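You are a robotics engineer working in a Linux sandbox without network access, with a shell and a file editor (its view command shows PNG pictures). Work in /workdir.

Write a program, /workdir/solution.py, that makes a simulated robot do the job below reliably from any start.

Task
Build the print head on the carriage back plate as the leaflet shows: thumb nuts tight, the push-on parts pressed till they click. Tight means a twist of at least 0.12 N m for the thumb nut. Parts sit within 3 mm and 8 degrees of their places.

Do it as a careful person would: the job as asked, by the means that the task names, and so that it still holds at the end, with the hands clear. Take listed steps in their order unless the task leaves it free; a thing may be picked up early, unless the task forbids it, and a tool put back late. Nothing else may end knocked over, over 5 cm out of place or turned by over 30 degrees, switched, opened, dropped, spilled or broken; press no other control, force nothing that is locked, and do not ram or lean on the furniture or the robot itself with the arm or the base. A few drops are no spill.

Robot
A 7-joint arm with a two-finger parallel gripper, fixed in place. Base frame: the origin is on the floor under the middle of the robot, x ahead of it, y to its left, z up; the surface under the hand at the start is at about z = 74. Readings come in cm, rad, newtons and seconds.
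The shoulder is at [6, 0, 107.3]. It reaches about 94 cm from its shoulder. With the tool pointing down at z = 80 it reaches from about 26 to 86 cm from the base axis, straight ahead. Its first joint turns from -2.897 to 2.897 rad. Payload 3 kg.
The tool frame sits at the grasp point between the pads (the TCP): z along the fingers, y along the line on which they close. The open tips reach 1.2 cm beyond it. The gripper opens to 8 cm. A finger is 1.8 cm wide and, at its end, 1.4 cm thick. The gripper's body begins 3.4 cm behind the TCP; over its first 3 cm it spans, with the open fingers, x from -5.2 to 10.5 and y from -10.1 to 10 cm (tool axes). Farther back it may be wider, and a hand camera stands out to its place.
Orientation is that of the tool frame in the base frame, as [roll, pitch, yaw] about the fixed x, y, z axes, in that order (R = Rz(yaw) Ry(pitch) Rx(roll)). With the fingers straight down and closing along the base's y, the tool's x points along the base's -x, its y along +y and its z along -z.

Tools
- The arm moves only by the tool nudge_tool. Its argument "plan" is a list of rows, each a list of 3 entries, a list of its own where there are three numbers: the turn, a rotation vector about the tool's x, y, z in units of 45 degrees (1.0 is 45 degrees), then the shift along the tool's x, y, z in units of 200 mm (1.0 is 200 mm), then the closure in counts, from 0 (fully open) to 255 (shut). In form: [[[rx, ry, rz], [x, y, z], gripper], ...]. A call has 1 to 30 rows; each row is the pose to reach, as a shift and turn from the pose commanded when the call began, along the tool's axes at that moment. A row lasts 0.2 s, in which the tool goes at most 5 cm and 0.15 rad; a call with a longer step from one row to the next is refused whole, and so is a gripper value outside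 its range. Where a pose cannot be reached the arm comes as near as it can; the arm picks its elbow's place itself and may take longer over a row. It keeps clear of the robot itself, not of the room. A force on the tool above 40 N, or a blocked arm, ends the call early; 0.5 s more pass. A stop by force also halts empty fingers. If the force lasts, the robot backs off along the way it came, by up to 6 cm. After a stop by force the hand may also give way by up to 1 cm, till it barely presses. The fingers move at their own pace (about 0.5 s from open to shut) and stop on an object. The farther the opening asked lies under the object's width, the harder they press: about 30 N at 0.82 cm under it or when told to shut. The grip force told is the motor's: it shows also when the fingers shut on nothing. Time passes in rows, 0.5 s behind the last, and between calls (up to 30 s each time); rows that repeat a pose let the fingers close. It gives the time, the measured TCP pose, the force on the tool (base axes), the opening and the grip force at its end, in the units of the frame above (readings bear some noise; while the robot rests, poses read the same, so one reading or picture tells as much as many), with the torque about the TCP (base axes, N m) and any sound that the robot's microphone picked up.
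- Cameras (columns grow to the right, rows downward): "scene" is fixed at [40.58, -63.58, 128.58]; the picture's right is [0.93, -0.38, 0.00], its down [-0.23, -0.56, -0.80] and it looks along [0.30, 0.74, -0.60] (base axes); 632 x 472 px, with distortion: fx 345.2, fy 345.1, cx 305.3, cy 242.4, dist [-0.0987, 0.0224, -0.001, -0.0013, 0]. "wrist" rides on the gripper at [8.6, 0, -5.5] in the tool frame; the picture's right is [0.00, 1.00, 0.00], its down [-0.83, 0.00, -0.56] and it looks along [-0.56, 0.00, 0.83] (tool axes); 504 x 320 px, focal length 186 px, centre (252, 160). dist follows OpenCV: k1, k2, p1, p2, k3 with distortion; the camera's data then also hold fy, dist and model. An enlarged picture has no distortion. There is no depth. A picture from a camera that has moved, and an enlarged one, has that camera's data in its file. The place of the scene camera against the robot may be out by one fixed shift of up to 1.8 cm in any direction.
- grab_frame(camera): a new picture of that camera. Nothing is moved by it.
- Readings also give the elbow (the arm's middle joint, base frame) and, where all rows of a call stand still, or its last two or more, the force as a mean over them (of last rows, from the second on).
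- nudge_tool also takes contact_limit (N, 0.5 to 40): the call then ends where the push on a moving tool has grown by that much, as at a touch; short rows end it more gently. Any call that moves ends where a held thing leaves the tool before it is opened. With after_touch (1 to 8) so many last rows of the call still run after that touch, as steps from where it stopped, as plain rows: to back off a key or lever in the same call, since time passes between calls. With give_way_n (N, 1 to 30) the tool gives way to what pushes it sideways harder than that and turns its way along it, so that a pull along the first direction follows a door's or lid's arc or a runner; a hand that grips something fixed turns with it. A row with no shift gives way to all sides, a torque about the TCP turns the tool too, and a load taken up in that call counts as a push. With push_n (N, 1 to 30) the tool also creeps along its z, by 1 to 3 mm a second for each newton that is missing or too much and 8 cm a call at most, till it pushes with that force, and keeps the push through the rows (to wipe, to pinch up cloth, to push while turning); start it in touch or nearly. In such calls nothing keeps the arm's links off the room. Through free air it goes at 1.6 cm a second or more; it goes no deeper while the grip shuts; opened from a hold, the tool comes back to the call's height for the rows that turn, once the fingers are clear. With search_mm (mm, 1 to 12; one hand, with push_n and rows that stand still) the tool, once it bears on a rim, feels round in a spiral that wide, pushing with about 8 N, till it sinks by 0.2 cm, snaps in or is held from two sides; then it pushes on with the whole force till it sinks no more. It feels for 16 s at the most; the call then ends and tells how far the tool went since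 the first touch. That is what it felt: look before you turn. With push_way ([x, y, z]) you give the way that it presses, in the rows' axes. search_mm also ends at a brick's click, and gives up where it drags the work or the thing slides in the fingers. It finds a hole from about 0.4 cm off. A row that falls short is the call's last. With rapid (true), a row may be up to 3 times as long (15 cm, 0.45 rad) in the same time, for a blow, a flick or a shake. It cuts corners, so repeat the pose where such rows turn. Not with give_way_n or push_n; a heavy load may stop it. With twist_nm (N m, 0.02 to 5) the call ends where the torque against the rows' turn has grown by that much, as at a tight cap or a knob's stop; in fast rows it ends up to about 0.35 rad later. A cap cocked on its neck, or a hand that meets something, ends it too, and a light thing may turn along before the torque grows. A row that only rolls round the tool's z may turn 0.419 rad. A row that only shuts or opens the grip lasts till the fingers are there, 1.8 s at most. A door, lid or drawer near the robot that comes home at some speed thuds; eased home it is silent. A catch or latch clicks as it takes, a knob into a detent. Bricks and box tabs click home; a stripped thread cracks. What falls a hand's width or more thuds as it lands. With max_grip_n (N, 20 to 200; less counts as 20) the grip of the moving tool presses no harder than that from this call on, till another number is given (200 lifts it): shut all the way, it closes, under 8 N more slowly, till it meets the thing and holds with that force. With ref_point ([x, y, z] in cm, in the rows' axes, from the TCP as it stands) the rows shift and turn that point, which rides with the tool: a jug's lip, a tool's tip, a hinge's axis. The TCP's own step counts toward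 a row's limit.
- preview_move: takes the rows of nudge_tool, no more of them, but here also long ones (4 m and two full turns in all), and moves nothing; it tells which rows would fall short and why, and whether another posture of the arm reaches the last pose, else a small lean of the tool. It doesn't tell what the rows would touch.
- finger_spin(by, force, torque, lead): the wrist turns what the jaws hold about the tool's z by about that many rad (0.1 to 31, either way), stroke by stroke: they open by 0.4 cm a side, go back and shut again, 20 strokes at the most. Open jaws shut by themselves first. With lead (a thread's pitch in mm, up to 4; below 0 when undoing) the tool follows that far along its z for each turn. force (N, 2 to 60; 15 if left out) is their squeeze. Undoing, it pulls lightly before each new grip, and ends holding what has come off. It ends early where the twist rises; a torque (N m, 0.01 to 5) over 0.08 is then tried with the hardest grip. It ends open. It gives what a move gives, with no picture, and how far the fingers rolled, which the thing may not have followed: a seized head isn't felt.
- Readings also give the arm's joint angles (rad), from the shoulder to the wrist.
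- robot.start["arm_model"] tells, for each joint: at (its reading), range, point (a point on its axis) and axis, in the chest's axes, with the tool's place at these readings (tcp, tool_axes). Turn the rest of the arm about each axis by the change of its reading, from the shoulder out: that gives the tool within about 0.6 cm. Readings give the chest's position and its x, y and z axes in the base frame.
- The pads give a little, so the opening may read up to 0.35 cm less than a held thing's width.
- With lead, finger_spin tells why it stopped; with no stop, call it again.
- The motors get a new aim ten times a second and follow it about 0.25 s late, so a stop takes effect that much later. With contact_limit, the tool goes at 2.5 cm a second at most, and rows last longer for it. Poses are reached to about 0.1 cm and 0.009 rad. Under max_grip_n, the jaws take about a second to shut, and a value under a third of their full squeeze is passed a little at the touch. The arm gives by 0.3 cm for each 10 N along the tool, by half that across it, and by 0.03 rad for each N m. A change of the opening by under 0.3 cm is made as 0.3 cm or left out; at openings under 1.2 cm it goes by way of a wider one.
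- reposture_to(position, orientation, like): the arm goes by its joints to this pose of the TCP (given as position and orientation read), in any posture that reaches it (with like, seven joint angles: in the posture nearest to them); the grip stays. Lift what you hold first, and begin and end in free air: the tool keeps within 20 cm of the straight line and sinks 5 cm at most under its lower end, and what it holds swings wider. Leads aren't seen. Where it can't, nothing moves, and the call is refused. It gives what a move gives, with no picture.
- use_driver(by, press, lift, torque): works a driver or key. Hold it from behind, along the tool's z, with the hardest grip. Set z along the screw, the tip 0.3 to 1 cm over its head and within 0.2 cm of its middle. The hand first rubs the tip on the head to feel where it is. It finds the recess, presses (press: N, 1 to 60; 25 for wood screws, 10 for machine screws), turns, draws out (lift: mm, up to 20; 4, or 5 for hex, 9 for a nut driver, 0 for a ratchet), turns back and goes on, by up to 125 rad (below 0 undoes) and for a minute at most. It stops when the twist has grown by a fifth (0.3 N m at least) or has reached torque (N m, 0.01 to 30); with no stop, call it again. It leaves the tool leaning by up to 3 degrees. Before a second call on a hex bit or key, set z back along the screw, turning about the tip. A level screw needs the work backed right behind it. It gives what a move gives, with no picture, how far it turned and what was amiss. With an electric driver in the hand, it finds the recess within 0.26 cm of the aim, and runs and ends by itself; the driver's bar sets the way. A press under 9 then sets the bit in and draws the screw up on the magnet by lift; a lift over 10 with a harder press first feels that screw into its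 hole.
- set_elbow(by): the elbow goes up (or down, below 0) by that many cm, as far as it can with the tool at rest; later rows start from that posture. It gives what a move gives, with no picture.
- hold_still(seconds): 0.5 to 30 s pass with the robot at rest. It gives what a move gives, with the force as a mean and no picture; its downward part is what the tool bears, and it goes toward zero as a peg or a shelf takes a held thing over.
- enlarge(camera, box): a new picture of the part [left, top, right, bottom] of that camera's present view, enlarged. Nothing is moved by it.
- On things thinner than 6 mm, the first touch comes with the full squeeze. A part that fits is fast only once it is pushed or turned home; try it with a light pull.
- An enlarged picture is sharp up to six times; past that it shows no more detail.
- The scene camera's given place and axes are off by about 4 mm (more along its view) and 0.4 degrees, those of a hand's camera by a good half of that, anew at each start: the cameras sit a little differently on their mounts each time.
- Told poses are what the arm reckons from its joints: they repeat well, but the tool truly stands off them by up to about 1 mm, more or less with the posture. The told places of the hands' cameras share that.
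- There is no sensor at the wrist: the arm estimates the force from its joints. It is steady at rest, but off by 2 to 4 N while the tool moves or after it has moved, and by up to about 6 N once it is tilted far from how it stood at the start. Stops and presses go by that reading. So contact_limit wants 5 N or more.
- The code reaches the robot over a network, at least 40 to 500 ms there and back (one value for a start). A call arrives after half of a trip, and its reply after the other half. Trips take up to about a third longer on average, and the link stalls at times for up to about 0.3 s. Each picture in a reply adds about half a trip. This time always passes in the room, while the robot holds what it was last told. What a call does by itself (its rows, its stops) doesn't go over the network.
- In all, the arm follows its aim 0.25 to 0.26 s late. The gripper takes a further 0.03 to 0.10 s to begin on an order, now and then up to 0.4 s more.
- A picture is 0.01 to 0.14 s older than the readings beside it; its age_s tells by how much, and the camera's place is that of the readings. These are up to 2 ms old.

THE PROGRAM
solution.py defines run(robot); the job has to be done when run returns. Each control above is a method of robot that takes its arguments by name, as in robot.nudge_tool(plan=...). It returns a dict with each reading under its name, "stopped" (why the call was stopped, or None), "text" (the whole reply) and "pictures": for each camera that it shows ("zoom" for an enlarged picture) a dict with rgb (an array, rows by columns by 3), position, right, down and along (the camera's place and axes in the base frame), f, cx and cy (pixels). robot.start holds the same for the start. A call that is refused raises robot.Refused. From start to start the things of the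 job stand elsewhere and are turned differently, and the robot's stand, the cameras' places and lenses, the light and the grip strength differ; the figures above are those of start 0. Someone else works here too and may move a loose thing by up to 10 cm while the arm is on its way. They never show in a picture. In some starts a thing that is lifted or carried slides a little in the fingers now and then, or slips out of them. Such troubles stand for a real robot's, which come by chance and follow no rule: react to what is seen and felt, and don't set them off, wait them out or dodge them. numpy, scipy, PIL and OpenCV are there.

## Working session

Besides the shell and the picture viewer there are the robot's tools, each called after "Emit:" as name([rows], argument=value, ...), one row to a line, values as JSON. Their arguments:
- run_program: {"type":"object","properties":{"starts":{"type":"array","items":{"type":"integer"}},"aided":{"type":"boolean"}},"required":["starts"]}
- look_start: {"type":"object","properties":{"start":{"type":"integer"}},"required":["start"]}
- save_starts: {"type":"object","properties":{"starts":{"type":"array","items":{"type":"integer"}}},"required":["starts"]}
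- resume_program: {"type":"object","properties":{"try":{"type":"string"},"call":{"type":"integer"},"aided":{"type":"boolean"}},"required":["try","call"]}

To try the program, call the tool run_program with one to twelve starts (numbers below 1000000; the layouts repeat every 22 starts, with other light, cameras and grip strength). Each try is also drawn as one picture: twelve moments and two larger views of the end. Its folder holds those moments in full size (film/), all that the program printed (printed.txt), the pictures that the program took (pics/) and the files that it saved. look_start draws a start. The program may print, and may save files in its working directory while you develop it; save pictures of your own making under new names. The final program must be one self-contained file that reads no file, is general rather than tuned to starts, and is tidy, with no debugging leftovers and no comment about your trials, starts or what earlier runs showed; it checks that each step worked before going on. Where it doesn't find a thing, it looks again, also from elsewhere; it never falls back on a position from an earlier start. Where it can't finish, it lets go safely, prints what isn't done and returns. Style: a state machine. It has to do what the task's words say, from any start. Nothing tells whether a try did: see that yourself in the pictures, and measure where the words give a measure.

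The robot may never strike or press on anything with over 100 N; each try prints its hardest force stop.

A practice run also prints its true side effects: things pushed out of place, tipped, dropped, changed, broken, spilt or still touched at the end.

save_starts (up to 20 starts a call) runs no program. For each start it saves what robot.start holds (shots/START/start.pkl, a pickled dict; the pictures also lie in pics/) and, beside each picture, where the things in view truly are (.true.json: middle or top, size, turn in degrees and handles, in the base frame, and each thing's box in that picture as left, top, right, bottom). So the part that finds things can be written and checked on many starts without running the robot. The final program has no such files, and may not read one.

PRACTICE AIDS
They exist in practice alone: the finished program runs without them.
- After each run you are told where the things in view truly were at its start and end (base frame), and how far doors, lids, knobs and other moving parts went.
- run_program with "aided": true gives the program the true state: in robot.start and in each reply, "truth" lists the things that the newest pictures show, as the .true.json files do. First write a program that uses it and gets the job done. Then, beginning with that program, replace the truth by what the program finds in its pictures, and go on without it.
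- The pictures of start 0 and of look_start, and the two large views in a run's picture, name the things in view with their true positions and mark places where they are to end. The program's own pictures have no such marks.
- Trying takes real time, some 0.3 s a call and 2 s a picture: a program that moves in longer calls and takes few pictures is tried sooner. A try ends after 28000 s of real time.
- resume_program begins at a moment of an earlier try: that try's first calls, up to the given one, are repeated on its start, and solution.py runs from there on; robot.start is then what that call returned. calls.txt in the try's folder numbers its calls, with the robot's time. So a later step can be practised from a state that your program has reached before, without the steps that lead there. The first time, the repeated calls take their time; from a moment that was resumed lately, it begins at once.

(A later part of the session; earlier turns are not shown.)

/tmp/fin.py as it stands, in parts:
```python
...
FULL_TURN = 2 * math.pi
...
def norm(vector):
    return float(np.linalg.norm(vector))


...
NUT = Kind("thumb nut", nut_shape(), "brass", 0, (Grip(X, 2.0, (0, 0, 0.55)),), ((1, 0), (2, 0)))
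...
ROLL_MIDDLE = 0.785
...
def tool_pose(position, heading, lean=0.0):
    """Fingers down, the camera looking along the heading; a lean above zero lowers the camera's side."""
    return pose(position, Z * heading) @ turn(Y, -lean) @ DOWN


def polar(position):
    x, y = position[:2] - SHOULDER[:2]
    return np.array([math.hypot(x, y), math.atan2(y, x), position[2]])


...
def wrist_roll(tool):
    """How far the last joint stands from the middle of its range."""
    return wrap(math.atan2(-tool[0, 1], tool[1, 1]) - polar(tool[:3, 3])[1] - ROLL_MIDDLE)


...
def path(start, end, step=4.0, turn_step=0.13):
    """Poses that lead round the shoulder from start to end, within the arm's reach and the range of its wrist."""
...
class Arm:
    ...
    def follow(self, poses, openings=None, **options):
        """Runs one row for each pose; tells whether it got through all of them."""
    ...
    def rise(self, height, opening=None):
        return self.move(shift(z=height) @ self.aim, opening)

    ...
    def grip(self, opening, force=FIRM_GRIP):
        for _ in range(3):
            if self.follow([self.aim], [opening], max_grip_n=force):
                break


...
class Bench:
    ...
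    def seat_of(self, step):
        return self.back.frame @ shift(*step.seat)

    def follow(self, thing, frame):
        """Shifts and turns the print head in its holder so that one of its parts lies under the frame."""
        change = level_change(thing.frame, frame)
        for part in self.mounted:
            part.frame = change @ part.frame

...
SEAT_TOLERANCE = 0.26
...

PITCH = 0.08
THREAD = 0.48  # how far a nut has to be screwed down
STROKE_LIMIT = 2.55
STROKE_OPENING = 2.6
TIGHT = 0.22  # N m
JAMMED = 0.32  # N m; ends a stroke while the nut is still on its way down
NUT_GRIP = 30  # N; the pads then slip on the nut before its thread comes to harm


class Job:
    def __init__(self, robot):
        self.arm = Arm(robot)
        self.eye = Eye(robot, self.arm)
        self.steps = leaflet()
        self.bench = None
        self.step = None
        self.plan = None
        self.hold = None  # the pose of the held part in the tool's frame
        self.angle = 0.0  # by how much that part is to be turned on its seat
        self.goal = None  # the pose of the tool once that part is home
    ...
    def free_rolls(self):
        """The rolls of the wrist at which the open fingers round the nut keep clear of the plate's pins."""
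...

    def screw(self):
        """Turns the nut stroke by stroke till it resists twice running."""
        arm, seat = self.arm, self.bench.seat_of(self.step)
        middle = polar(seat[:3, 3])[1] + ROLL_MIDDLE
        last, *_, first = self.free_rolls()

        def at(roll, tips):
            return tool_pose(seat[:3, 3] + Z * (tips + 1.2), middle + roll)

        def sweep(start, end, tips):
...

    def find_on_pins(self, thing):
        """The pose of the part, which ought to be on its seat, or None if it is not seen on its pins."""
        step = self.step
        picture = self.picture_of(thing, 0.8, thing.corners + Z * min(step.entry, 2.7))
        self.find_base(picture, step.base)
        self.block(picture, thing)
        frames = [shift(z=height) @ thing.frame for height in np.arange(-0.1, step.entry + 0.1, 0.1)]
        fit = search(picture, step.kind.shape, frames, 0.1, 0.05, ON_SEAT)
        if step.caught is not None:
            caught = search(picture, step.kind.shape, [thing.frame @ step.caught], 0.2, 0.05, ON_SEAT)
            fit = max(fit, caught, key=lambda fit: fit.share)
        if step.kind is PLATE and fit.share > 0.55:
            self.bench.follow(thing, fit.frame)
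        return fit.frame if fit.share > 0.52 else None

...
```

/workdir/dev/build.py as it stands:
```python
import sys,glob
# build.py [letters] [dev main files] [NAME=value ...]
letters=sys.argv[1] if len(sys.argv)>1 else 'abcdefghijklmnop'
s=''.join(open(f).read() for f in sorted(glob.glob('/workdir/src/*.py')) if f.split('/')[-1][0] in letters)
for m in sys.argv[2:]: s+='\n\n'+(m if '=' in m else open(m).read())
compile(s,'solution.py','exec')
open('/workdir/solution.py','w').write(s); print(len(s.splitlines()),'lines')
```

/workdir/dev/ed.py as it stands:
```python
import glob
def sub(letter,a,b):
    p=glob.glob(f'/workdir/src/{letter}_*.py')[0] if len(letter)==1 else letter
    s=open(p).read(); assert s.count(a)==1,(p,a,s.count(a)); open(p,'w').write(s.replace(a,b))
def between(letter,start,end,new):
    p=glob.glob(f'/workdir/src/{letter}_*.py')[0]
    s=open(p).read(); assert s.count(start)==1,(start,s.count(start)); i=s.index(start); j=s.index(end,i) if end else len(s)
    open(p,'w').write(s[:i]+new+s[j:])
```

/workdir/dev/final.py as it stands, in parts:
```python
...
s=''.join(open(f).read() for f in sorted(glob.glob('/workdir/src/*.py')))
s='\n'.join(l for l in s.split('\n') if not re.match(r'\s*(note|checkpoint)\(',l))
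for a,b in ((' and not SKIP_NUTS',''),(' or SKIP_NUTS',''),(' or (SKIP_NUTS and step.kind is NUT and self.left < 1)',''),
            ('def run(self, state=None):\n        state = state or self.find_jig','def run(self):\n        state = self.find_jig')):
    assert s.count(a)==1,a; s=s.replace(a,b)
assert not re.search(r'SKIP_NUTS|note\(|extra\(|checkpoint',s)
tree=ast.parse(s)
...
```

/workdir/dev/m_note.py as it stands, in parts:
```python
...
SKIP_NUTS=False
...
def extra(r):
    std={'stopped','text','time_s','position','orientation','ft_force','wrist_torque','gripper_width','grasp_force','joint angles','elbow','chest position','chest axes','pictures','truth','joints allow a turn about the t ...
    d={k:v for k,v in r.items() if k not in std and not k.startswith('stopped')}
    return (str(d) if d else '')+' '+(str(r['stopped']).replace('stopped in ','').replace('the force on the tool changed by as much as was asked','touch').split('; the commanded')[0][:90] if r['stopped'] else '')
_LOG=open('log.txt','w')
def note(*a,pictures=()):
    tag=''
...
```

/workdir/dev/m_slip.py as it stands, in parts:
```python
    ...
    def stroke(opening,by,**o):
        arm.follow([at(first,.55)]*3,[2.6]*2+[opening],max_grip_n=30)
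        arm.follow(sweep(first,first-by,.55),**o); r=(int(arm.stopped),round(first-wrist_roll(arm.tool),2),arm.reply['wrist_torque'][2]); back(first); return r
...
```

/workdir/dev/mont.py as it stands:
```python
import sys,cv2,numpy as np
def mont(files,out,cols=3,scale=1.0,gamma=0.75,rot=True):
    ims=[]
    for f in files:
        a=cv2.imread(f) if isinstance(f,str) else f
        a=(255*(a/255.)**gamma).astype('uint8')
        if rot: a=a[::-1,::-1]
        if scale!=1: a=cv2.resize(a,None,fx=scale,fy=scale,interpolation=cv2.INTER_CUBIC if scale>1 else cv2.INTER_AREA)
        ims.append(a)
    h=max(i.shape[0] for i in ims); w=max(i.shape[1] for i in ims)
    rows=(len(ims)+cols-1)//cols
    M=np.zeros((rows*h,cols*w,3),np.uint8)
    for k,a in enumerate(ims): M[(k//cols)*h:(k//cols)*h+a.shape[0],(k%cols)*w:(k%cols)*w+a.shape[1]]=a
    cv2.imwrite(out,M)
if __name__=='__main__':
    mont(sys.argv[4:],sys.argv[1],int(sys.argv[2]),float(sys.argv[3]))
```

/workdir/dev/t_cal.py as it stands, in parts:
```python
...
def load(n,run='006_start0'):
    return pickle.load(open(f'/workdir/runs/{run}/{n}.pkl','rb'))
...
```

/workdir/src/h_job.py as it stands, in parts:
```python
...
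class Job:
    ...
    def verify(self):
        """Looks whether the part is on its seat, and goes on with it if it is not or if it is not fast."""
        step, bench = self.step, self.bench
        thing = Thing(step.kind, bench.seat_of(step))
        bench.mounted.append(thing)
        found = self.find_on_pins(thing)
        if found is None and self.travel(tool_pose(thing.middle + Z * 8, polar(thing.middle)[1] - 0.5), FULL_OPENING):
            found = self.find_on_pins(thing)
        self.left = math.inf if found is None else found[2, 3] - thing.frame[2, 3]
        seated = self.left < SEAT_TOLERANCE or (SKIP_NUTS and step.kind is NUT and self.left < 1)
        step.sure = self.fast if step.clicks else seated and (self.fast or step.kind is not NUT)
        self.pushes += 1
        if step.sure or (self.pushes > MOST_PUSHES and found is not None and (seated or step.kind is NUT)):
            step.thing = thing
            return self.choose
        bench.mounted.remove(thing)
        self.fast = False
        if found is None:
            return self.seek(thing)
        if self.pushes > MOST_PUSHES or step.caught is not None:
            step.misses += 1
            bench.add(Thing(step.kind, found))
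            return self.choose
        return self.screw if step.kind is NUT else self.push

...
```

```bash
cd /workdir; cat > /tmp/e3.py <<'E'
exec(open('/workdir/dev/ed.py').read())
between('h','''PITCH = 0.08
''','''

class Job:''','''PITCH = 0.08
THREAD = 0.48  # how far a nut has to be screwed down
OVERTURN = 0.04  # how much farther than that it is turned, to be sure that it is down
STROKE_LIMIT = 2.55
STROKE_OPENING = 2.6
SHORT_STROKE = 1.5
MOST_STROKES = 14
TIGHT = 0.17  # N m
JAMMED = 0.6  # N m
NUT_GRIP = 30  # N; the pads then slip on a tight nut before its thread comes to harm
NUT_TOLERANCE = 0.16  # a nut that seems to stand higher is screwed down once more
''')
between('h','''    def screw(self):
''','''    def find_on_pins''','''    def stroke(self, length, **options):
        """Goes back over the nut, grips it and turns it by about the length; tells whether it resisted."""
        arm, seat = self.arm, self.bench.seat_of(self.step)
        middle = polar(seat[:3, 3])[1] + ROLL_MIDDLE
        rolls = self.free_rolls()
        first = rolls[-1]
        last = max([rolls[0]] + [roll for roll in rolls if roll < first - length])
        tips = NUT.grips[0].point[2] + max(self.left, 0)

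        def at(roll, height):
            return tool_pose(seat[:3, 3] + Z * (height + 1.2), middle + roll)

        def sweep(start, end, height):
            return [at(roll, height) for roll in np.linspace(start, end, math.ceil(abs(end - start) / 0.41) + 1)[1:]]

        roll = wrist_roll(arm.aim)
        back = [arm.aim, *path(arm.aim, at(roll, 1.5)), *sweep(roll, first, 1.5)]
        if not arm.follow(back, [STROKE_OPENING] * len(back)):
            return False
        down = arm.follow([at(first, tips)] * 3, [STROKE_OPENING, STROKE_OPENING, 0], max_grip_n=NUT_GRIP)
        if not down or abs(arm.opening - 1.9) > 0.3:
            return False
        arm.follow(sweep(first, last, tips), **options)
        self.left -= (first - wrist_roll(arm.tool)) * PITCH / FULL_TURN
        note("stroke", self.left, first - wrist_roll(arm.tool), int(arm.stopped), arm.opening, arm.reply["grasp_force"], arm.reply["wrist_torque"][2], nut_truth(arm.reply, seat), extra(arm.reply))
        return arm.stopped

    def screw(self):
        """Runs the nut down by the count of its turns; the felt twist is too rough to go by alone."""
        for _ in range(MOST_STROKES):
            if self.left > -OVERTURN:
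                self.stroke((self.left + OVERTURN) * FULL_TURN / PITCH, twist_nm=JAMMED)
        return self.tighten

    def tighten(self):
        """Turns the nut on till it resists twice running."""
        stops = 0
        for _ in range(MOST_STROKES):
            if stops < 2 and not SKIP_NUTS:
                stops = stops + 1 if self.stroke(SHORT_STROKE, twist_nm=TIGHT) else 0
        self.stroke(SHORT_STROKE)  # a stop rolls the hand back a little, so the last stroke has none
        self.fast = stops == 2 or SKIP_NUTS
        self.arm.grip(STROKE_OPENING)
        self.arm.rise(3.2)
        return self.verify

''')
sub('h','''            if self.left > -OVERTURN:
''','''            if self.left > -OVERTURN and not SKIP_NUTS:
''')
sub('h','''        seated = self.left < SEAT_TOLERANCE or (SKIP_NUTS and step.kind is NUT and self.left < 1)
''','''        tolerance = NUT_TOLERANCE if step.kind is NUT and not self.pushes else SEAT_TOLERANCE
        seated = self.left < tolerance or (SKIP_NUTS and step.kind is NUT and self.left < 1)
''')
sub('/workdir/dev/final.py',"assert s.count(a)==1,a;","assert s.count(a)>=1,a;")
sub('/workdir/dev/m_note.py','''_LOG=open('log.txt','w')
''','''def nut_truth(r,seat):
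    t=[x for x in r.get('truth',[]) if 'nut' in x['name'] and norm(np.subtract(x['centre'],seat[:3,3]))<2]
    return f"yaw {t[0]['yaw']} z {t[0]['centre'][2]}" if t else ''
_LOG=open('log.txt','w')
''')
E
python3 /tmp/e3.py; python3 dev/final.py /tmp/fin.py; for s in 208 207; do grep -B1 -m1 "approach thumb" runs/037_start$s/log.txt; done
```

```text
2372 lines
unused ['_', '__init__', '__post_init__']
undefined {'refusal'}
-- call 187 real 613
272 approach thumb nut [-7.86 65.43 74.65] seat [-.00 .00 1.00] 2.62 0.00 0 1.40
-- call 205 real 551
283 approach thumb nut [14.87 74.07 74.65] seat [-.00 .00 1.00] 1.83 0.00 0 1.40
```

```bash
cd /workdir; python3 dev/build.py abcdefgh dev/m_note.py "RESUME=[('037_start208',187),('037_start207',205)]"
```

```text
2524 lines
```

Emit:
resume_program(try="037_start208", call=187, aided=true)

```text
start 208: the program ran to its end; ended at 1107 s after 455 calls; force stops 0; side effects: none; picture: runs/040_start208/film.png
truly, at the start (base frame, cm): wheel spacer middle [3.5, 78.8, 74.5], turned 150.0 degrees; carriage wheel middle [6.8, 44.0, 74.5], turned 21.0 degrees; wheel spacer middle [-7.0, 60.8, 74.5], turned 29.0 degrees; carriage wheel middle [-10.4, 41.9, 74.5], turned 52.0 degrees; wheel spacer middle [22.2, 67.2, 74.5], turned -46.0 degrees; carriage wheel middle [7.7, 51.4, 74.5], turned -8.0 degrees; wheel spacer middle [18.8, 45.6, 74.5], turned 53.0 degrees; carriage wheel middle [-4.9, 76.0, 74.5], turned -171.0 degrees; carriage front plate middle [29.1, 57.3, 75.4], turned -1.0 degrees; hot end middle [30.2, 78.7, 75.1], turned -79.0 degrees; hot end fan middle [16.8, 52.3, 74.5], turned 71.0 degrees; thumb nut middle [-8.5, 53.3, 74.6], turned 5.0 degrees; thumb nut middle [18.1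, 78.4, 74.6], turned 174.0 degrees; thumb nut middle [-7.9, 65.5, 74.6], turned -166.0 degrees; thumb nut middle [2.8, 39.2, 74.6], turned 67.0 degrees; hot end clamp middle [13.4, 71.9, 74.5], turned 173.0 degrees
truly, at the end (base frame, cm): carriage front plate middle [8.6, 60.6, 78.4], turned 0.0 degrees; hot end middle [8.7, 61.3, 79.2], turned 0.0 degrees; hot end fan middle [8.6, 61.1, 81.5], turned -1.0 degrees; thumb nut middle [3.0, 58.1, 78.8], turned -9.0 degrees; thumb nut middle [14.2, 58.1, 78.8], turned -170.0 degrees; thumb nut middle [4.0, 64.1, 78.8], turned 178.0 degrees; thumb nut middle [13.2, 64.1, 78.8], turned 66.0 degrees; fan shroud middle [8.6, 61.1, 80.4], turned 180.0 degrees; fan guard middle [8.6, 61.1, 82.4], turned 0.0 degrees; yellow air duct middle [6.4, 57.3, 79.2], turned 0.0 degrees; green air duct middle [10.8, 57.3, 79.2], turned 0.0 degrees; carriage back plate middle [8.6, 61.1, 76.7], turned 0.0 degrees; print head leaflet middle [8.0, 92.2, 87.3], turned 0.0 degrees; fan cover middle [47.5, 61.5, 76.9], turned -90.0 degrees
The print head is built.
done 20 real 3098 cpu 39
```

Emit:
resume_program(try="037_start207", call=205, aided=true)

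```text
start 207: the program ran to its end; ended at 1038 s after 428 calls; force stops 2, the hardest at 40 N; side effects: none; picture: runs/041_start207/film.png
truly, at the start (base frame, cm): wheel spacer middle [37.2, 65.3, 74.5], turned -30.0 degrees; carriage wheel middle [14.9, 64.3, 74.5], turned -125.0 degrees; wheel spacer middle [39.0, 58.5, 74.5], turned -11.0 degrees; carriage wheel middle [4.3, 48.6, 74.5], turned 23.0 degrees; wheel spacer middle [45.8, 68.9, 74.5], turned 128.0 degrees; carriage wheel middle [37.5, 49.0, 74.5], turned 139.0 degrees; wheel spacer middle [33.5, 52.2, 74.5], turned -117.0 degrees; carriage wheel middle [36.4, 72.9, 74.5], turned 60.0 degrees; carriage front plate middle [42.4, 40.9, 75.4], turned 42.0 degrees; hot end middle [20.4, 50.1, 75.1], turned 30.0 degrees; hot end fan middle [24.8, 83.5, 74.5], turned -87.0 degrees; thumb nut middle [14.8, 74.0, 74.6], turned 30.0 degrees; thumb nut middle [11.1, 77.5, 74.6], turned -108.0 degrees; thumb nut middle [40.9, 75.2, 74.6], turned -96.0 degrees; thumb nut middle [40.9, 68.3, 74.6], turned -25.0 degrees; hot end clamp middle [46.5, 61.3, 74.5], turned -101.0 degrees
truly, at the end (base frame, cm): carriage front plate middle [27.7, 65.0, 78.4], turned -45.0 degrees; hot end middle [28.2, 65.4, 79.2], turned -43.0 degrees; hot end fan middle [28.0, 65.4, 81.5], turned -134.0 degrees; thumb nut middle [26.8, 70.8, 78.8], turned 46.0 degrees; thumb nut middle [33.4, 64.3, 78.8], turned -137.0 degrees; thumb nut middle [29.8, 59.3, 78.8], turned 84.0 degrees; thumb nut middle [21.9, 67.2, 78.8], turned 36.0 degrees; hot end clamp middle [30.0, 67.4, 79.4], turned 135.0 degrees; fan shroud middle [28.0, 65.4, 80.4], turned 135.0 degrees; fan guard middle [28.0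, 65.4, 82.4], turned -135.0 degrees; yellow air duct middle [23.8, 64.2, 79.2], turned -45.0 degrees; green air duct middle [26.9, 61.2, 79.2], turned -45.0 degrees; carriage back plate middle [28.0, 65.4, 76.7], turned -45.0 degrees; print head leaflet middle [49.0, 86.5, 87.3], turned -46.0 degrees; fan cover middle [55.9, 38.2, 76.9], turned -135.0 degrees
The print head is built.
done 20 real 2502 cpu 24
```

```bash
cd /workdir; for r in 040_start208 041_start207; do echo == $r; grep -E "stroke|started|CHECK thumb|LOST" runs/$r/log.txt | sed "s/{'stops.*}//" | awk '{ if ($2=="stroke") printf "%s/%s/%s/%s/y%s  ", $3,$4,$5,$6,$10; else print "\n" substr($0,1,100) }'; done; grep -B12 "passed its limit" runs/041_start207/replies.txt | grep -E "^#|time_s|force|width"; grep -B11 -h "passed its limit" runs/037_start20[479]/replies.txt | grep -E "^#|time_s|ft_force|width|grasp"
```

```text
== 040_start208

290 started 0.46 1.88 [.40 -.40 -.60]  
0.41/4.21/0/1.89/y-147.0  0.35/4.20/0/1.88/y-27.0  0.30/4.21/0/1.88/y93.0  0.25/4.21/0/1.88/y-147.0  0.19/4.20/0/1.88/y-26.0  0.14/4.20/0/1.88/y94.0  0.09/4.20/0/1.88/y-146.0  0.03/4.21/0/1.88/y-27.0  -0.02/4.21/0/1.91/y178.0  -0.04/1.50/0/1.92/y178.0  -0.04/0.16/1/1.89/y178.0  -0.06/1.56/0/1.91/y178.0  -0.07/0.33/1/1.89/y-165.0  -0.07/0.25/1/1.92/y-174.0  -0.09/1.54/0/1.92/y178.0  
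392 CHECK thumb nut 0.99 [140.00] [.02 -.09 .09 .002 .004 -.000] #4

409 started 0.46 1.88 [.10 -.40 -.70]  
0.40/4.51/0/1.88/y82.0  0.35/4.50/0/1.89/y-176.0  0.29/4.51/0/1.91/y-74.0  0.23/4.50/0/1.88/y28.0  0.17/4.50/0/1.92/y131.0  0.12/4.50/0/1.89/y-126.0  0.06/4.50/0/1.90/y-25.0  0.00/4.50/0/1.89/y84.0  -0.04/3.35/0/1.89/y66.0  -0.05/0.90/1/1.92/y67.0  -0.05/0.21/1/1.89/y66.0  -0.07/1.55/0/1.92/y66.0  
497 CHECK thumb nut 0.99 [139.00] [.05 -.05 .07 .000 .002 -.000] #9

514 started 0.46 1.91 [.80 -.80 -.40]  
0.41/4.00/0/1.91/y28.0  0.36/4.01/0/1.88/y158.0  0.31/4.01/0/1.91/y-72.0  0.26/4.00/0/1.90/y60.0  0.20/4.00/0/1.89/y-170.0  0.15/4.00/0/1.92/y-39.0  0.10/4.00/0/1.89/y94.0  0.05/4.01/0/1.90/y-136.0  0.00/4.00/0/1.89/y6.0  -0.04/3.20/0/1.89/y-10.0  -0.04/0.12/1/1.89/y-7.0  -0.04/0.11/1/1.89/y-9.0  -0.06/1.55/0/1.90/y-10.0  
605 CHECK thumb nut 0.97 [141.00] [.02 -.01 .05 .004 .003 -.000] #14

639 started 0.46 1.92 [3.30 -1.40 .00]  
0.40/4.70/0/1.92/y-169.0  0.34/4.70/0/1.92/y-78.0  0.28/4.70/0/1.92/y12.0  0.22/4.70/0/1.92/y103.0  0.16/4.69/0/1.92/y-167.0  0.10/4.70/0/1.91/y-76.0  0.04/4.70/0/1.91/y15.0  -0.02/4.70/0/1.93/y-171.0  -0.04/1.75/0/1.90/y-171.0  -0.06/1.55/0/1.92/y-171.0  -0.07/0.96/1/1.89/y-154.0  -0.07/0.04/1/1.89/y-159.0  -0.09/1.54/0/1.92/y-171.0  
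734 CHECK thumb nut 0.96 [141.00] [.09 -.04 .08 -.002 -.002 .000] #21
== 041_start207

301 started 0.45 1.89 [-.80 -5.00 .50]  
0.39/5.10/0/1.91/y1.0  0.32/5.10/0/1.89/y70.0  0.26/5.10/0/1.89/y138.0  0.19/5.11/0/1.89/y-155.0  0.13/5.11/0/1.91/y-87.0  0.06/5.11/0/1.87/y-16.0  -0.00/5.10/0/1.87/y51.0  -0.04/3.14/0/1.89/y45.0  -0.04/0.09/1/1.89/y62.0  -0.05/1.05/1/1.91/y46.0  -0.07/1.55/0/1.89/y45.0  
386 CHECK thumb nut 0.96 [141.00] [.09 -.05 -.06 .005 -.005 .000] #4

403 started 0.46 1.91 [-.60 .30 .20]  
0.41/4.00/0/1.91/y-98.0  0.36/4.00/0/1.89/y35.0  0.31/4.00/0/1.89/y165.0  0.26/4.00/0/1.91/y-64.0  0.21/4.00/0/1.87/y68.0  0.15/4.00/0/1.89/y-161.0  0.10/4.00/0/1.91/y-30.0  0.05/4.00/0/1.87/y101.0  0.00/4.00/0/1.91/y-128.0  -0.04/3.30/0/1.91/y-138.0  -0.05/0.50/1/1.91/y-134.0  -0.06/0.96/1/1.91/y-137.0  -0.08/1.55/0/1.91/y-138.0  
494 CHECK thumb nut 0.97 [141.00] [.07 -.06 .02 .007 .001 -.000] #9

512 started 0.45 1.91 [-2.40 -3.80 3.50]  
0.39/5.10/0/1.91/y-20.0  0.32/5.10/0/1.87/y49.0  0.26/5.11/0/1.87/y113.0  0.19/5.11/0/1.91/y-180.0  0.13/5.11/0/1.91/y-112.0  0.06/5.10/0/1.87/y-41.0  -0.00/5.10/0/1.91/y35.0  -0.04/2.95/0/1.91/y35.0  -0.04/0.23/1/1.89/y36.0  -0.05/0.15/1/1.89/y36.0  -0.07/1.60/0/1.89/y35.0  
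596 CHECK thumb nut 0.94 [141.00] [-.04 -.01 .02 .001 .001 -.000] #14

632 started 0.46 1.89 [.90 -2.60 3.00]  
0.41/4.20/0/1.91/y119.0  0.35/4.20/0/1.91/y-121.0  0.30/4.20/0/1.91/y-2.0  0.25/4.20/0/1.91/y118.0  0.19/4.20/0/1.91/y-122.0  0.14/4.21/0/1.91/y-3.0  0.09/4.20/0/1.91/y117.0  0.03/4.20/0/1.91/y-124.0  -0.02/4.20/0/1.94/y84.0  -0.04/1.55/0/1.91/y84.0  -0.06/1.55/0/1.91/y84.0  -0.06/0.22/1/1.89/y88.0  -0.07/0.45/1/1.91/y85.0  -0.09/1.55/0/1.91/y84.0  
728 CHECK thumb nut 0.96 [139.00] [.00 -.01 .02 .003 .001 -.000] #21
ft_force: [-0.9, -0.2, 4.0]
gripper_width: 5.48
grasp_force: 0.0
stopped in row 6: the force on the tool passed its limit at 40 N (the readings are from after the stop); the commanded pose is now the measured one
ft_force: [-0.2, -1.8, 0.0]
gripper_width: 3.55
grasp_force: 0.0
ft_force: [1.0, 1.0, 3.5]
gripper_width: 3.28
grasp_force: 0.0
ft_force: [-1.2, -0.7, -0.4]
gripper_width: 1.72
grasp_force: 0.1
ft_force: [-0.5, 0.5, 0.8]
gripper_width: 4.88
grasp_force: 2.6
```

```bash
cd /workdir; for r in 037_start210 035_start142 037_start211; do echo $r; grep -n -E "hot end|close look|held|LOST" runs/$r/log.txt | sed -n '/approach hot end/,/CHECK hot end/p' | cut -c1-170; done
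```

```text
037_start210
220:718 approach hot end [74.06 33.45 75.08] seat [-.00 -.00 1.00] -4.46 0.00 0 1.40
221:724 close look 0.83 [.04 .01 -.06 -.002 -.001 .000] #92
223:732 ! stopped in row 7: the held thing left the tool; the commanded pose is now the measured one
224:732 LOST hot end [67.19 18.55 81.30] rel [-7.02 6.72 7.30] from [73.59 35.37 75.58]  row 7: the held thing left the tool
225:736 scan [67.26 18.51 82.40] [('hot end', [72.8, 21.4, 75.1], 0.64)] [('spacer', [74.0, 23.0], 0.62), ('spacer', [73.0, 21.0], 0.63)] #93
226:739 scan [62.47 17.06 82.40] [('hot end', [72.8, 21.5, 75.1], 0.75)] [] #94
229:741 approach hot end [72.76 21.46 75.08] seat [-.00 -.00 1.00] 1.03 0.00 0 1.40
230:745 close look 0.84 [.11 -.01 -.05 -.002 .001 .001] #96
232:756 held 0.81 [-.00 -.01 -.01 -.000 -.002 -.003] [.01 .01 .00] #97
236:763 CHECK hot end 0.85 [828.00] [.06 -.01 .03 .007 -.011 -.000] #99
035_start142
212:740 approach hot end [29.96 78.71 75.08] shift [-.00 -.00 1.00] -2.08 -0.28 0.87 1.00
213:745 close look 0.81 [.16 .08 -.01 .000 -.001 .002] #84
215:757 ! stopped in row 22: the held thing left the tool; the commanded pose is now the measured one
216:757 LOST hot end [28.31 54.59 79.40] rel [19.83 -5.93 5.37] from [28.17 78.42 75.78]  row 22: the held thing left the tool
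217:759 scan [28.29 54.52 80.50] [('hot end', [26.9, 56.2, 75.1], 0.8)] [] #85
220:763 approach hot end [26.88 56.16 75.08] seat [-.00 -.00 1.00] -4.35 0.00 0 0.60
221:767 close look 0.85 [-.03 .07 -.03 -.001 -.000 -.003] #87
223:779 held 0.82 [.03 .01 -.01 .000 .003 .002] [.01 .01 .00] #88
227:788 CHECK hot end 0.83 [824.00] [.04 -.02 -.06 -.001 -.006 .000] #90
037_start211
194:634 approach hot end [50.13 -14.47 75.08] shift [-.00 .00 1.00] 0.35 0.00 0 1.00
195:642 close look 0.81 [.08 -.05 -.01 .000 .000 -.004] #79
197:653 held 0.86 [-.01 -.01 .02 -.000 .002 -.006] [.03 .01 .00] #80
201:662 approach hot end [50.54 .48 75.08] seat [-.00 -.00 1.00] 0.02 0.00 0 1.40
202:667 close look 0.82 [.02 -.01 -.03 -.000 .001 .003] #82
204:676 held 0.83 [-.01 -.02 -.01 -.000 -.001 -.005] [.03 .01 .00] #83
208:685 CHECK hot end 0.83 [727.00] [.05 .01 -.06 -.004 -.003 .002] #85
```

```bash
cd /workdir && rm -rf /tmp/src_v10 && cp -r src /tmp/src_v10 && ls runs | tail -20 && ls runs/037_start210 | head -30 && wc -l src/*
```

```text
035_start167
035_start171
035_start6
036_start142
037_start200
037_start201
037_start202
037_start203
037_start204
037_start205
037_start206
037_start207
037_start208
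037_start209
037_start210
037_start211
038_start206
039_start206
040_start208
041_start207
calls.txt
film
film.png
log.txt
map.png
n000.jpg
n000.pkl
n001.jpg
n001.pkl
n002.jpg
n002.pkl
n003.jpg
n003.pkl
n004.jpg
n004.pkl
n005.jpg
n005.pkl
n006.jpg
n006.pkl
n007.jpg
n007.pkl
n008.jpg
n008.pkl
n009.jpg
n009.pkl
n010.jpg
n010.pkl
n011.jpg
n011.pkl
n012.jpg
   100 src/a_geom.py
   123 src/b_shape.py
   383 src/c_parts.py
   184 src/d_fit.py
   295 src/e_find.py
   235 src/f_arm.py
   425 src/g_plan.py
   654 src/h_job.py
  2399 total
```

```bash
cd /workdir && python3 dev/mont.py /tmp/he.png 2 1 runs/037_start210/n092.jpg runs/037_start210/n096.jpg runs/037_start210/n097.jpg runs/037_start210/n099.jpg; grep -n -E "hot end|LOST" runs/037_start210/log.txt | head -40
```

```text
9:32 scan [76.46 34.53 74.00] [('hot end', [74.1, 33.4, 75.1], 0.86), ('spacer', [78.7, 19.3, 74.5], 0.79)] [('yellow duct', [72.0, 17.0], 0.79)] #6
220:718 approach hot end [74.06 33.45 75.08] seat [-.00 -.00 1.00] -4.46 0.00 0 1.40
224:732 LOST hot end [67.19 18.55 81.30] rel [-7.02 6.72 7.30] from [73.59 35.37 75.58]  row 7: the held thing left the tool
225:736 scan [67.26 18.51 82.40] [('hot end', [72.8, 21.4, 75.1], 0.64)] [('spacer', [74.0, 23.0], 0.62), ('spacer', [73.0, 21.0], 0.63)] #93
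226:739 scan [62.47 17.06 82.40] [('hot end', [72.8, 21.5, 75.1], 0.75)] [] #94
229:741 approach hot end [72.76 21.46 75.08] seat [-.00 -.00 1.00] 1.03 0.00 0 1.40
236:763 CHECK hot end 0.85 [828.00] [.06 -.01 .03 .007 -.011 -.000] #99
```

View /tmp/he.png

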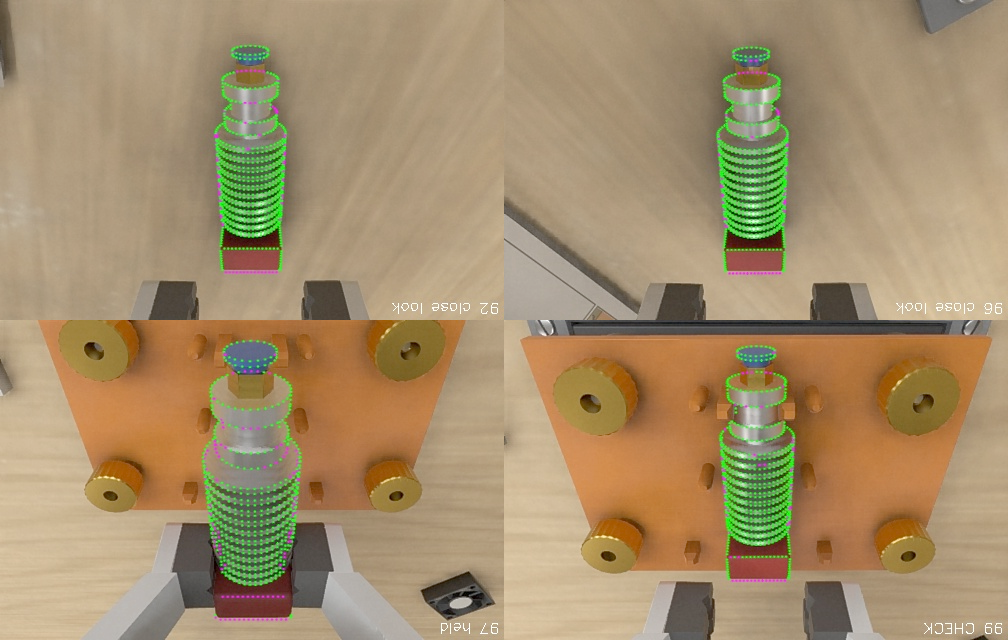

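```bash
cd /workdir && cat > /tmp/raw.py <<'EOF'
import pickle,sys,numpy as np,cv2
def get(f):
    d=pickle.load(open(f,'rb'))
    def find(o):
        if isinstance(o,np.ndarray) and o.ndim==3: return o
        if isinstance(o,dict):
            for v in o.values():
                r=find(v)
                if r is not None: return r
        if isinstance(o,(list,tuple)):
            for v in o:
                r=find(v)
                if r is not None: return r
    return find(d)
ims=[]
for f in sys.argv[1:]:
    im=get(f)[::-1,::-1]
    ims.append(cv2.resize(im[10:300,190:314],None,fx=3,fy=3,interpolation=cv2.INTER_CUBIC))
cv2.imwrite('/tmp/raw.png',np.hstack(ims)[...,::-1])
EOF
python3 /tmp/raw.py runs/037_start210/n092.pkl runs/037_start210/n096.pkl runs/037_start210/n099.pkl runs/037_start211/n085.pkl; grep -n "hot end" runs/037_start210/*.txt | tail -5 | cut -c1-400; grep -n -A22 "def hot_end" src/c_parts.py
```

```text
runs/037_start210/log.txt:224:732 LOST hot end [67.19 18.55 81.30] rel [-7.02 6.72 7.30] from [73.59 35.37 75.58]  row 7: the held thing left the tool
runs/037_start210/log.txt:225:736 scan [67.26 18.51 82.40] [('hot end', [72.8, 21.4, 75.1], 0.64)] [('spacer', [74.0, 23.0], 0.62), ('spacer', [73.0, 21.0], 0.63)] #93
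runs/037_start210/log.txt:226:739 scan [62.47 17.06 82.40] [('hot end', [72.8, 21.5, 75.1], 0.75)] [] #94
runs/037_start210/log.txt:229:741 approach hot end [72.76 21.46 75.08] seat [-.00 -.00 1.00] 1.03 0.00 0 1.40
runs/037_start210/log.txt:236:763 CHECK hot end 0.85 [828.00] [.06 -.01 .03 .007 -.011 -.000] #99
94:def hot_end_shape():
95-    def on_axis(y):
96-        return np.array([0, y, 1.1])
97-
98-    shape = Shape(0.14)
99-    shape.box(span(1.08), (-3.5, -2.27), (0.02, 2.18), "red")
100-    shape.barrel(on_axis(-4.1), on_axis(-3.5), 0.3, rims=(False, False), sides=False)
101-    shape.barrel(on_axis(-1.67), on_axis(1.78), 1.07, "steel", rims=(False, False), sides=False)
102-    for fin in range(11):
103-        for y in span(0.07, -1.6 + 0.331 * fin):
104-            shape.circle(on_axis(y), 1.1, Y)
105-    shape.barrel(on_axis(2.05), on_axis(2.45), 0.8)
106-    shape.barrel(on_axis(2.45), on_axis(3.05), 0.6, rims=(False, False))
107-    shape.barrel(on_axis(3.05), on_axis(3.46), 0.8)
108-    shape.barrel(on_axis(4.15), on_axis(4.26), 0.49, sides=False)
109-    return shape
110-
111-
112-def clamp_shape():
113-    shape = Shape(0.11)
114-    for side in SIDES:
115-        shape.box((1.155 * side, 2.24 * side), span(0.47), (0, 2.03), "teal", edges=False)
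116-        shape.circle(X * 1.7 * side, 0.275)
```

View /tmp/raw.png

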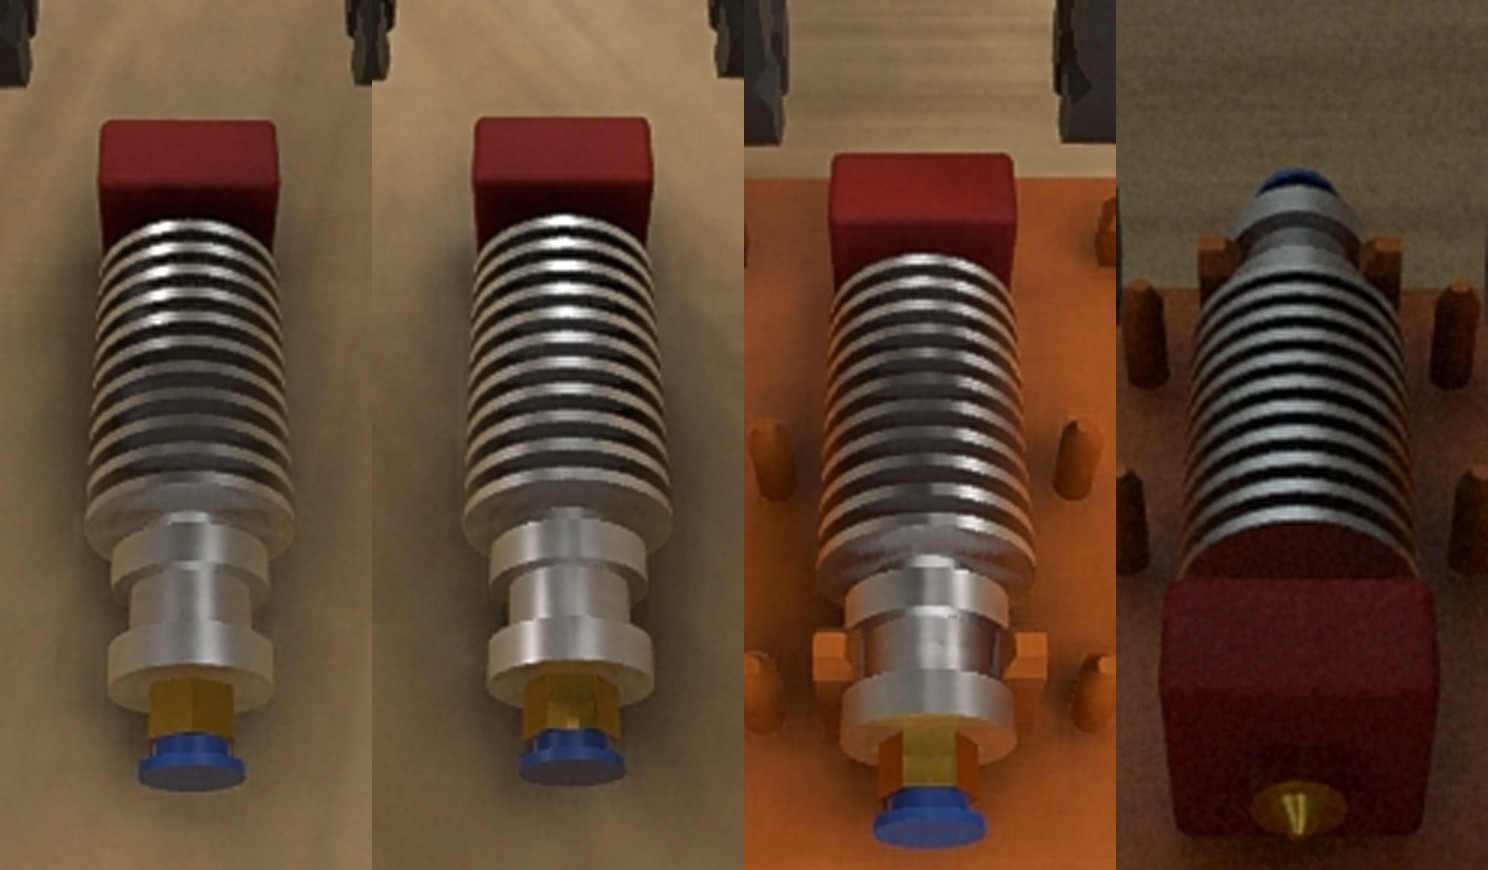

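```bash
cd /workdir && for d in runs/0[0-4]*; do if [ -f $d/log.txt ]; then n=$(grep -c -i "HARNESS\|DROPPING\|forced" $d/log.txt); l=$(grep LOST $d/log.txt | cut -c1-110 | tr '\n' '|'); if [ -n "$l" ]; then echo "$d [$n] $l"; fi; fi; done | cut -c1-330; ls runs | wc -l
```

```text
runs/019_start3 [0] 536 LOST green duct [41.06 46.79 87.25] time_s: 536.4|
runs/020_start5 [0] 733 LOST hot end [74.63 20.31 82.20] time_s: 732.9|
runs/020_start7 [0] 208 LOST wheel [33.00 54.56 82.55] time_s: 208.1|701 LOST clamp [64.55 46.93 81.13] time_s: 700.8|
runs/021_start10 [0] 313 LOST front plate [29.15 57.74 81.66] rel [20.61 -2.89 7.61] from [29.17 57.79 76.39]  row 2: the held thin|882 LOST yellow duct [37.17 59.28 81.49] rel [28.63 -1.40 7.44] from [42.46 61.41 75.91]  row 4: the held thin|
runs/021_start14 [0] 275 LOST thumb nut [55.50 32.45 82.59] rel [-10.95 -5.03 8.52] from [39.51 38.75 75.75]  row 6: the held thing|
runs/021_start5 [0] 157 LOST spacer [58.14 1.01 77.91] rel [5.47 -2.44 3.90] from [54.51 34.45 75.42]  row 8: touch|
runs/024_start10 [0] 196 LOST wheel [-4.93 76.04 79.88] rel [-13.43 15.60 5.83] from [-4.92 76.04 75.35]  row 2: the held thing lef|687 LOST thumb nut [23.62 56.18 80.40] rel [15.05 -4.36 6.36] from [28.63 54.51 75.75]  row 3: the held thing |
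runs/025_start11 [0] 59 LOST spacer [47.99 49.58 81.33] rel [-4.65 3.51 7.32] from [46.21 33.31 75.42]  injected drop|248 LOST spacer [54.45 42.99 81.35] rel [4.58 3.44 7.35] from [53.20 52.35 75.42]  injected drop|
runs/025_start13 [0] 58 LOST spacer [64.06 21.16 81.45] rel [-4.64 3.52 7.39] from [46.88 2.53 75.42]  injected drop|236 LOST spacer [63.96 11.83 81.39] rel [4.69 3.44 7.33] from [47.33 22.86 75.42]  injected drop|987 LOST spacer [58.03 10.93 81.46] rel [5.60 -2.48 7.40] from [43.21 36.36 75.42]  injected drop|1076 LOST wheel [6
runs/025_start16 [0] 258 LOST thumb nut [63.96 11.99 81.37] rel [4.57 3.46 7.31] from [47.40 37.47 75.75]  injected drop|341 LOST thumb nut [59.83 21.38 81.27] rel [-4.80 -.71 7.21] from [72.54 11.50 75.75]  injected drop|646 LOST fan [71.16 3.79 83.42] rel [12.75 10.69 9.36] from [71.11 3.80 75.35]  injected drop|
runs/025_start19 [0] 62 LOST spacer [64.06 21.09 81.36] rel [-4.60 3.55 7.37] from [69.59 -6.83 75.42]  injected drop|112 LOST spacer [64.10 12.05 81.29] rel [4.44 3.59 7.30] from [74.10 14.76 75.42]  injected drop|264 LOST wheel [63.99 11.90 81.31] rel [4.59 3.48 7.31] from [51.55 18.66 75.35]  injected drop|307 LOST wheel [54.
runs/026_start11 [0] 72 LOST spacer [52.48 40.55 80.95] rel [4.94 .32 6.95] from [46.18 33.32 75.42]  injected drop|101 LOST spacer [45.07 47.35 81.00] rel [-5.11 -.12 7.01] from [53.15 52.40 75.42]  injected drop|202 LOST wheel [51.13 44.67 81.14] rel [1.07 2.27 7.15] from [24.14 49.38 75.35]  injected drop|415 LOST hot end [48
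runs/026_start13 [0] 105 LOST spacer [58.00 22.19 81.37] rel [-5.67 -2.53 7.30] from [47.33 22.85 75.42]  injected drop|237 LOST wheel [64.02 21.10 81.39] rel [-4.59 3.50 7.33] from [71.70 12.07 75.35]  injected drop|293 LOST wheel [58.04 22.28 81.44] rel [-5.76 -2.49 7.38] from [62.73 36.60 75.35]  injected drop|374 LOST thumb 
runs/026_start19 [0] 85 LOST spacer [63.93 11.89 81.31] rel [4.61 3.44 7.30] from [69.56 -6.79 75.42]  injected drop|217 LOST wheel [64.00 12.02 81.32] rel [4.48 3.51 7.31] from [36.82 23.83 75.35]  injected drop|327 LOST wheel [58.06 10.96 81.31] rel [5.55 -2.43 7.31] from [55.22 27.58 75.35]  injected drop|437 LOST thumb nut [
runs/026_start2 [0] 91 LOST spacer [58.06 27.22 81.27] rel [-5.72 -2.48 7.21] from [76.78 6.90 75.42]  injected drop|198 LOST wheel [63.99 16.91 81.33] rel [4.58 3.46 7.27] from [73.00 27.52 75.35] {'stops so far': '1, the hard|413 LOST thumb nut [57.29 19.50 81.23] rel [2.00 -3.24 7.17] from [50.63 37.54 75.75] {'stops so far':
runs/027_start0 [0] 365 LOST hot end [61.28 12.06 81.36] rel [4.48 .81 7.35] from [58.40 -1.20 75.58]  injected drop|478 LOST clamp [63.80 16.56 81.55] rel [-.01 3.34 7.54] from [55.20 34.40 76.80]  injected drop|589 LOST yellow duct [57.29 19.25 81.45] rel [-2.72 -3.16 7.44] from [75.51 -10.30 76.00]  injected drop|
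runs/027_start1 [0] 294 LOST front plate [60.56 6.52 81.26] rel [-.05 .05 7.27] from [55.92 -10.76 76.37]  injected drop|
runs/027_start3 [0] 332 LOST hot end [42.15 51.13 81.70] rel [.04 .49 7.60] from [35.54 28.73 75.58]  injected drop|898 LOST clamp [37.63 55.28 81.46] rel [-6.09 .20 7.36] from [24.46 57.13 76.80]  injected drop|961 LOST yellow duct [37.68 50.35 81.42] rel [-2.55 -3.23 7.32] from [52.72 32.11 76.00]  injected drop|
runs/027_start4 [0] 244 LOST front plate [49.56 2.27 80.30] rel [9.26 -10.92 6.27] from [37.90 -3.20 76.38]  injected drop|380 LOST hot end [66.38 4.33 81.13] rel [7.18 5.90 7.10] from [71.27 -2.25 75.58]  injected drop|557 LOST clamp [63.71 11.52 81.59] rel [.00 3.22 7.56] from [64.92 -5.94 76.80]  injected drop|688 LOST green 
runs/027_start7 [0] 461 LOST clamp [40.45 56.76 81.54] rel [-.03 3.23 7.50] from [48.72 38.34 76.80]  injected drop|614 LOST green duct [37.79 50.23 81.27] rel [2.69 -3.28 7.23] from [50.25 40.45 76.00]  injected drop|697 LOST shroud [41.63 54.52 81.51] rel [2.38 2.48 7.47] from [57.27 50.21 76.60]  injected drop|771 LOST guard 
runs/035_start142 [0] 115 LOST spacer [13.13 64.03 75.88] rel [4.66 3.52 1.85] from [22.14 67.27 75.42]  row 18: touch|757 LOST hot end [28.31 54.59 79.40] rel [19.83 -5.93 5.37] from [28.17 78.42 75.78]  row 22: the held thing l|
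runs/037_start207 [0] 614 LOST thumb nut [35.55 47.13 80.09] rel [18.32 -7.18 5.83] from [35.55 47.14 75.75] {'stops so far': '1, th|
runs/037_start210 [0] 732 LOST hot end [67.19 18.55 81.30] rel [-7.02 6.72 7.30] from [73.59 35.37 75.58]  row 7: the held thing lef|
101
```

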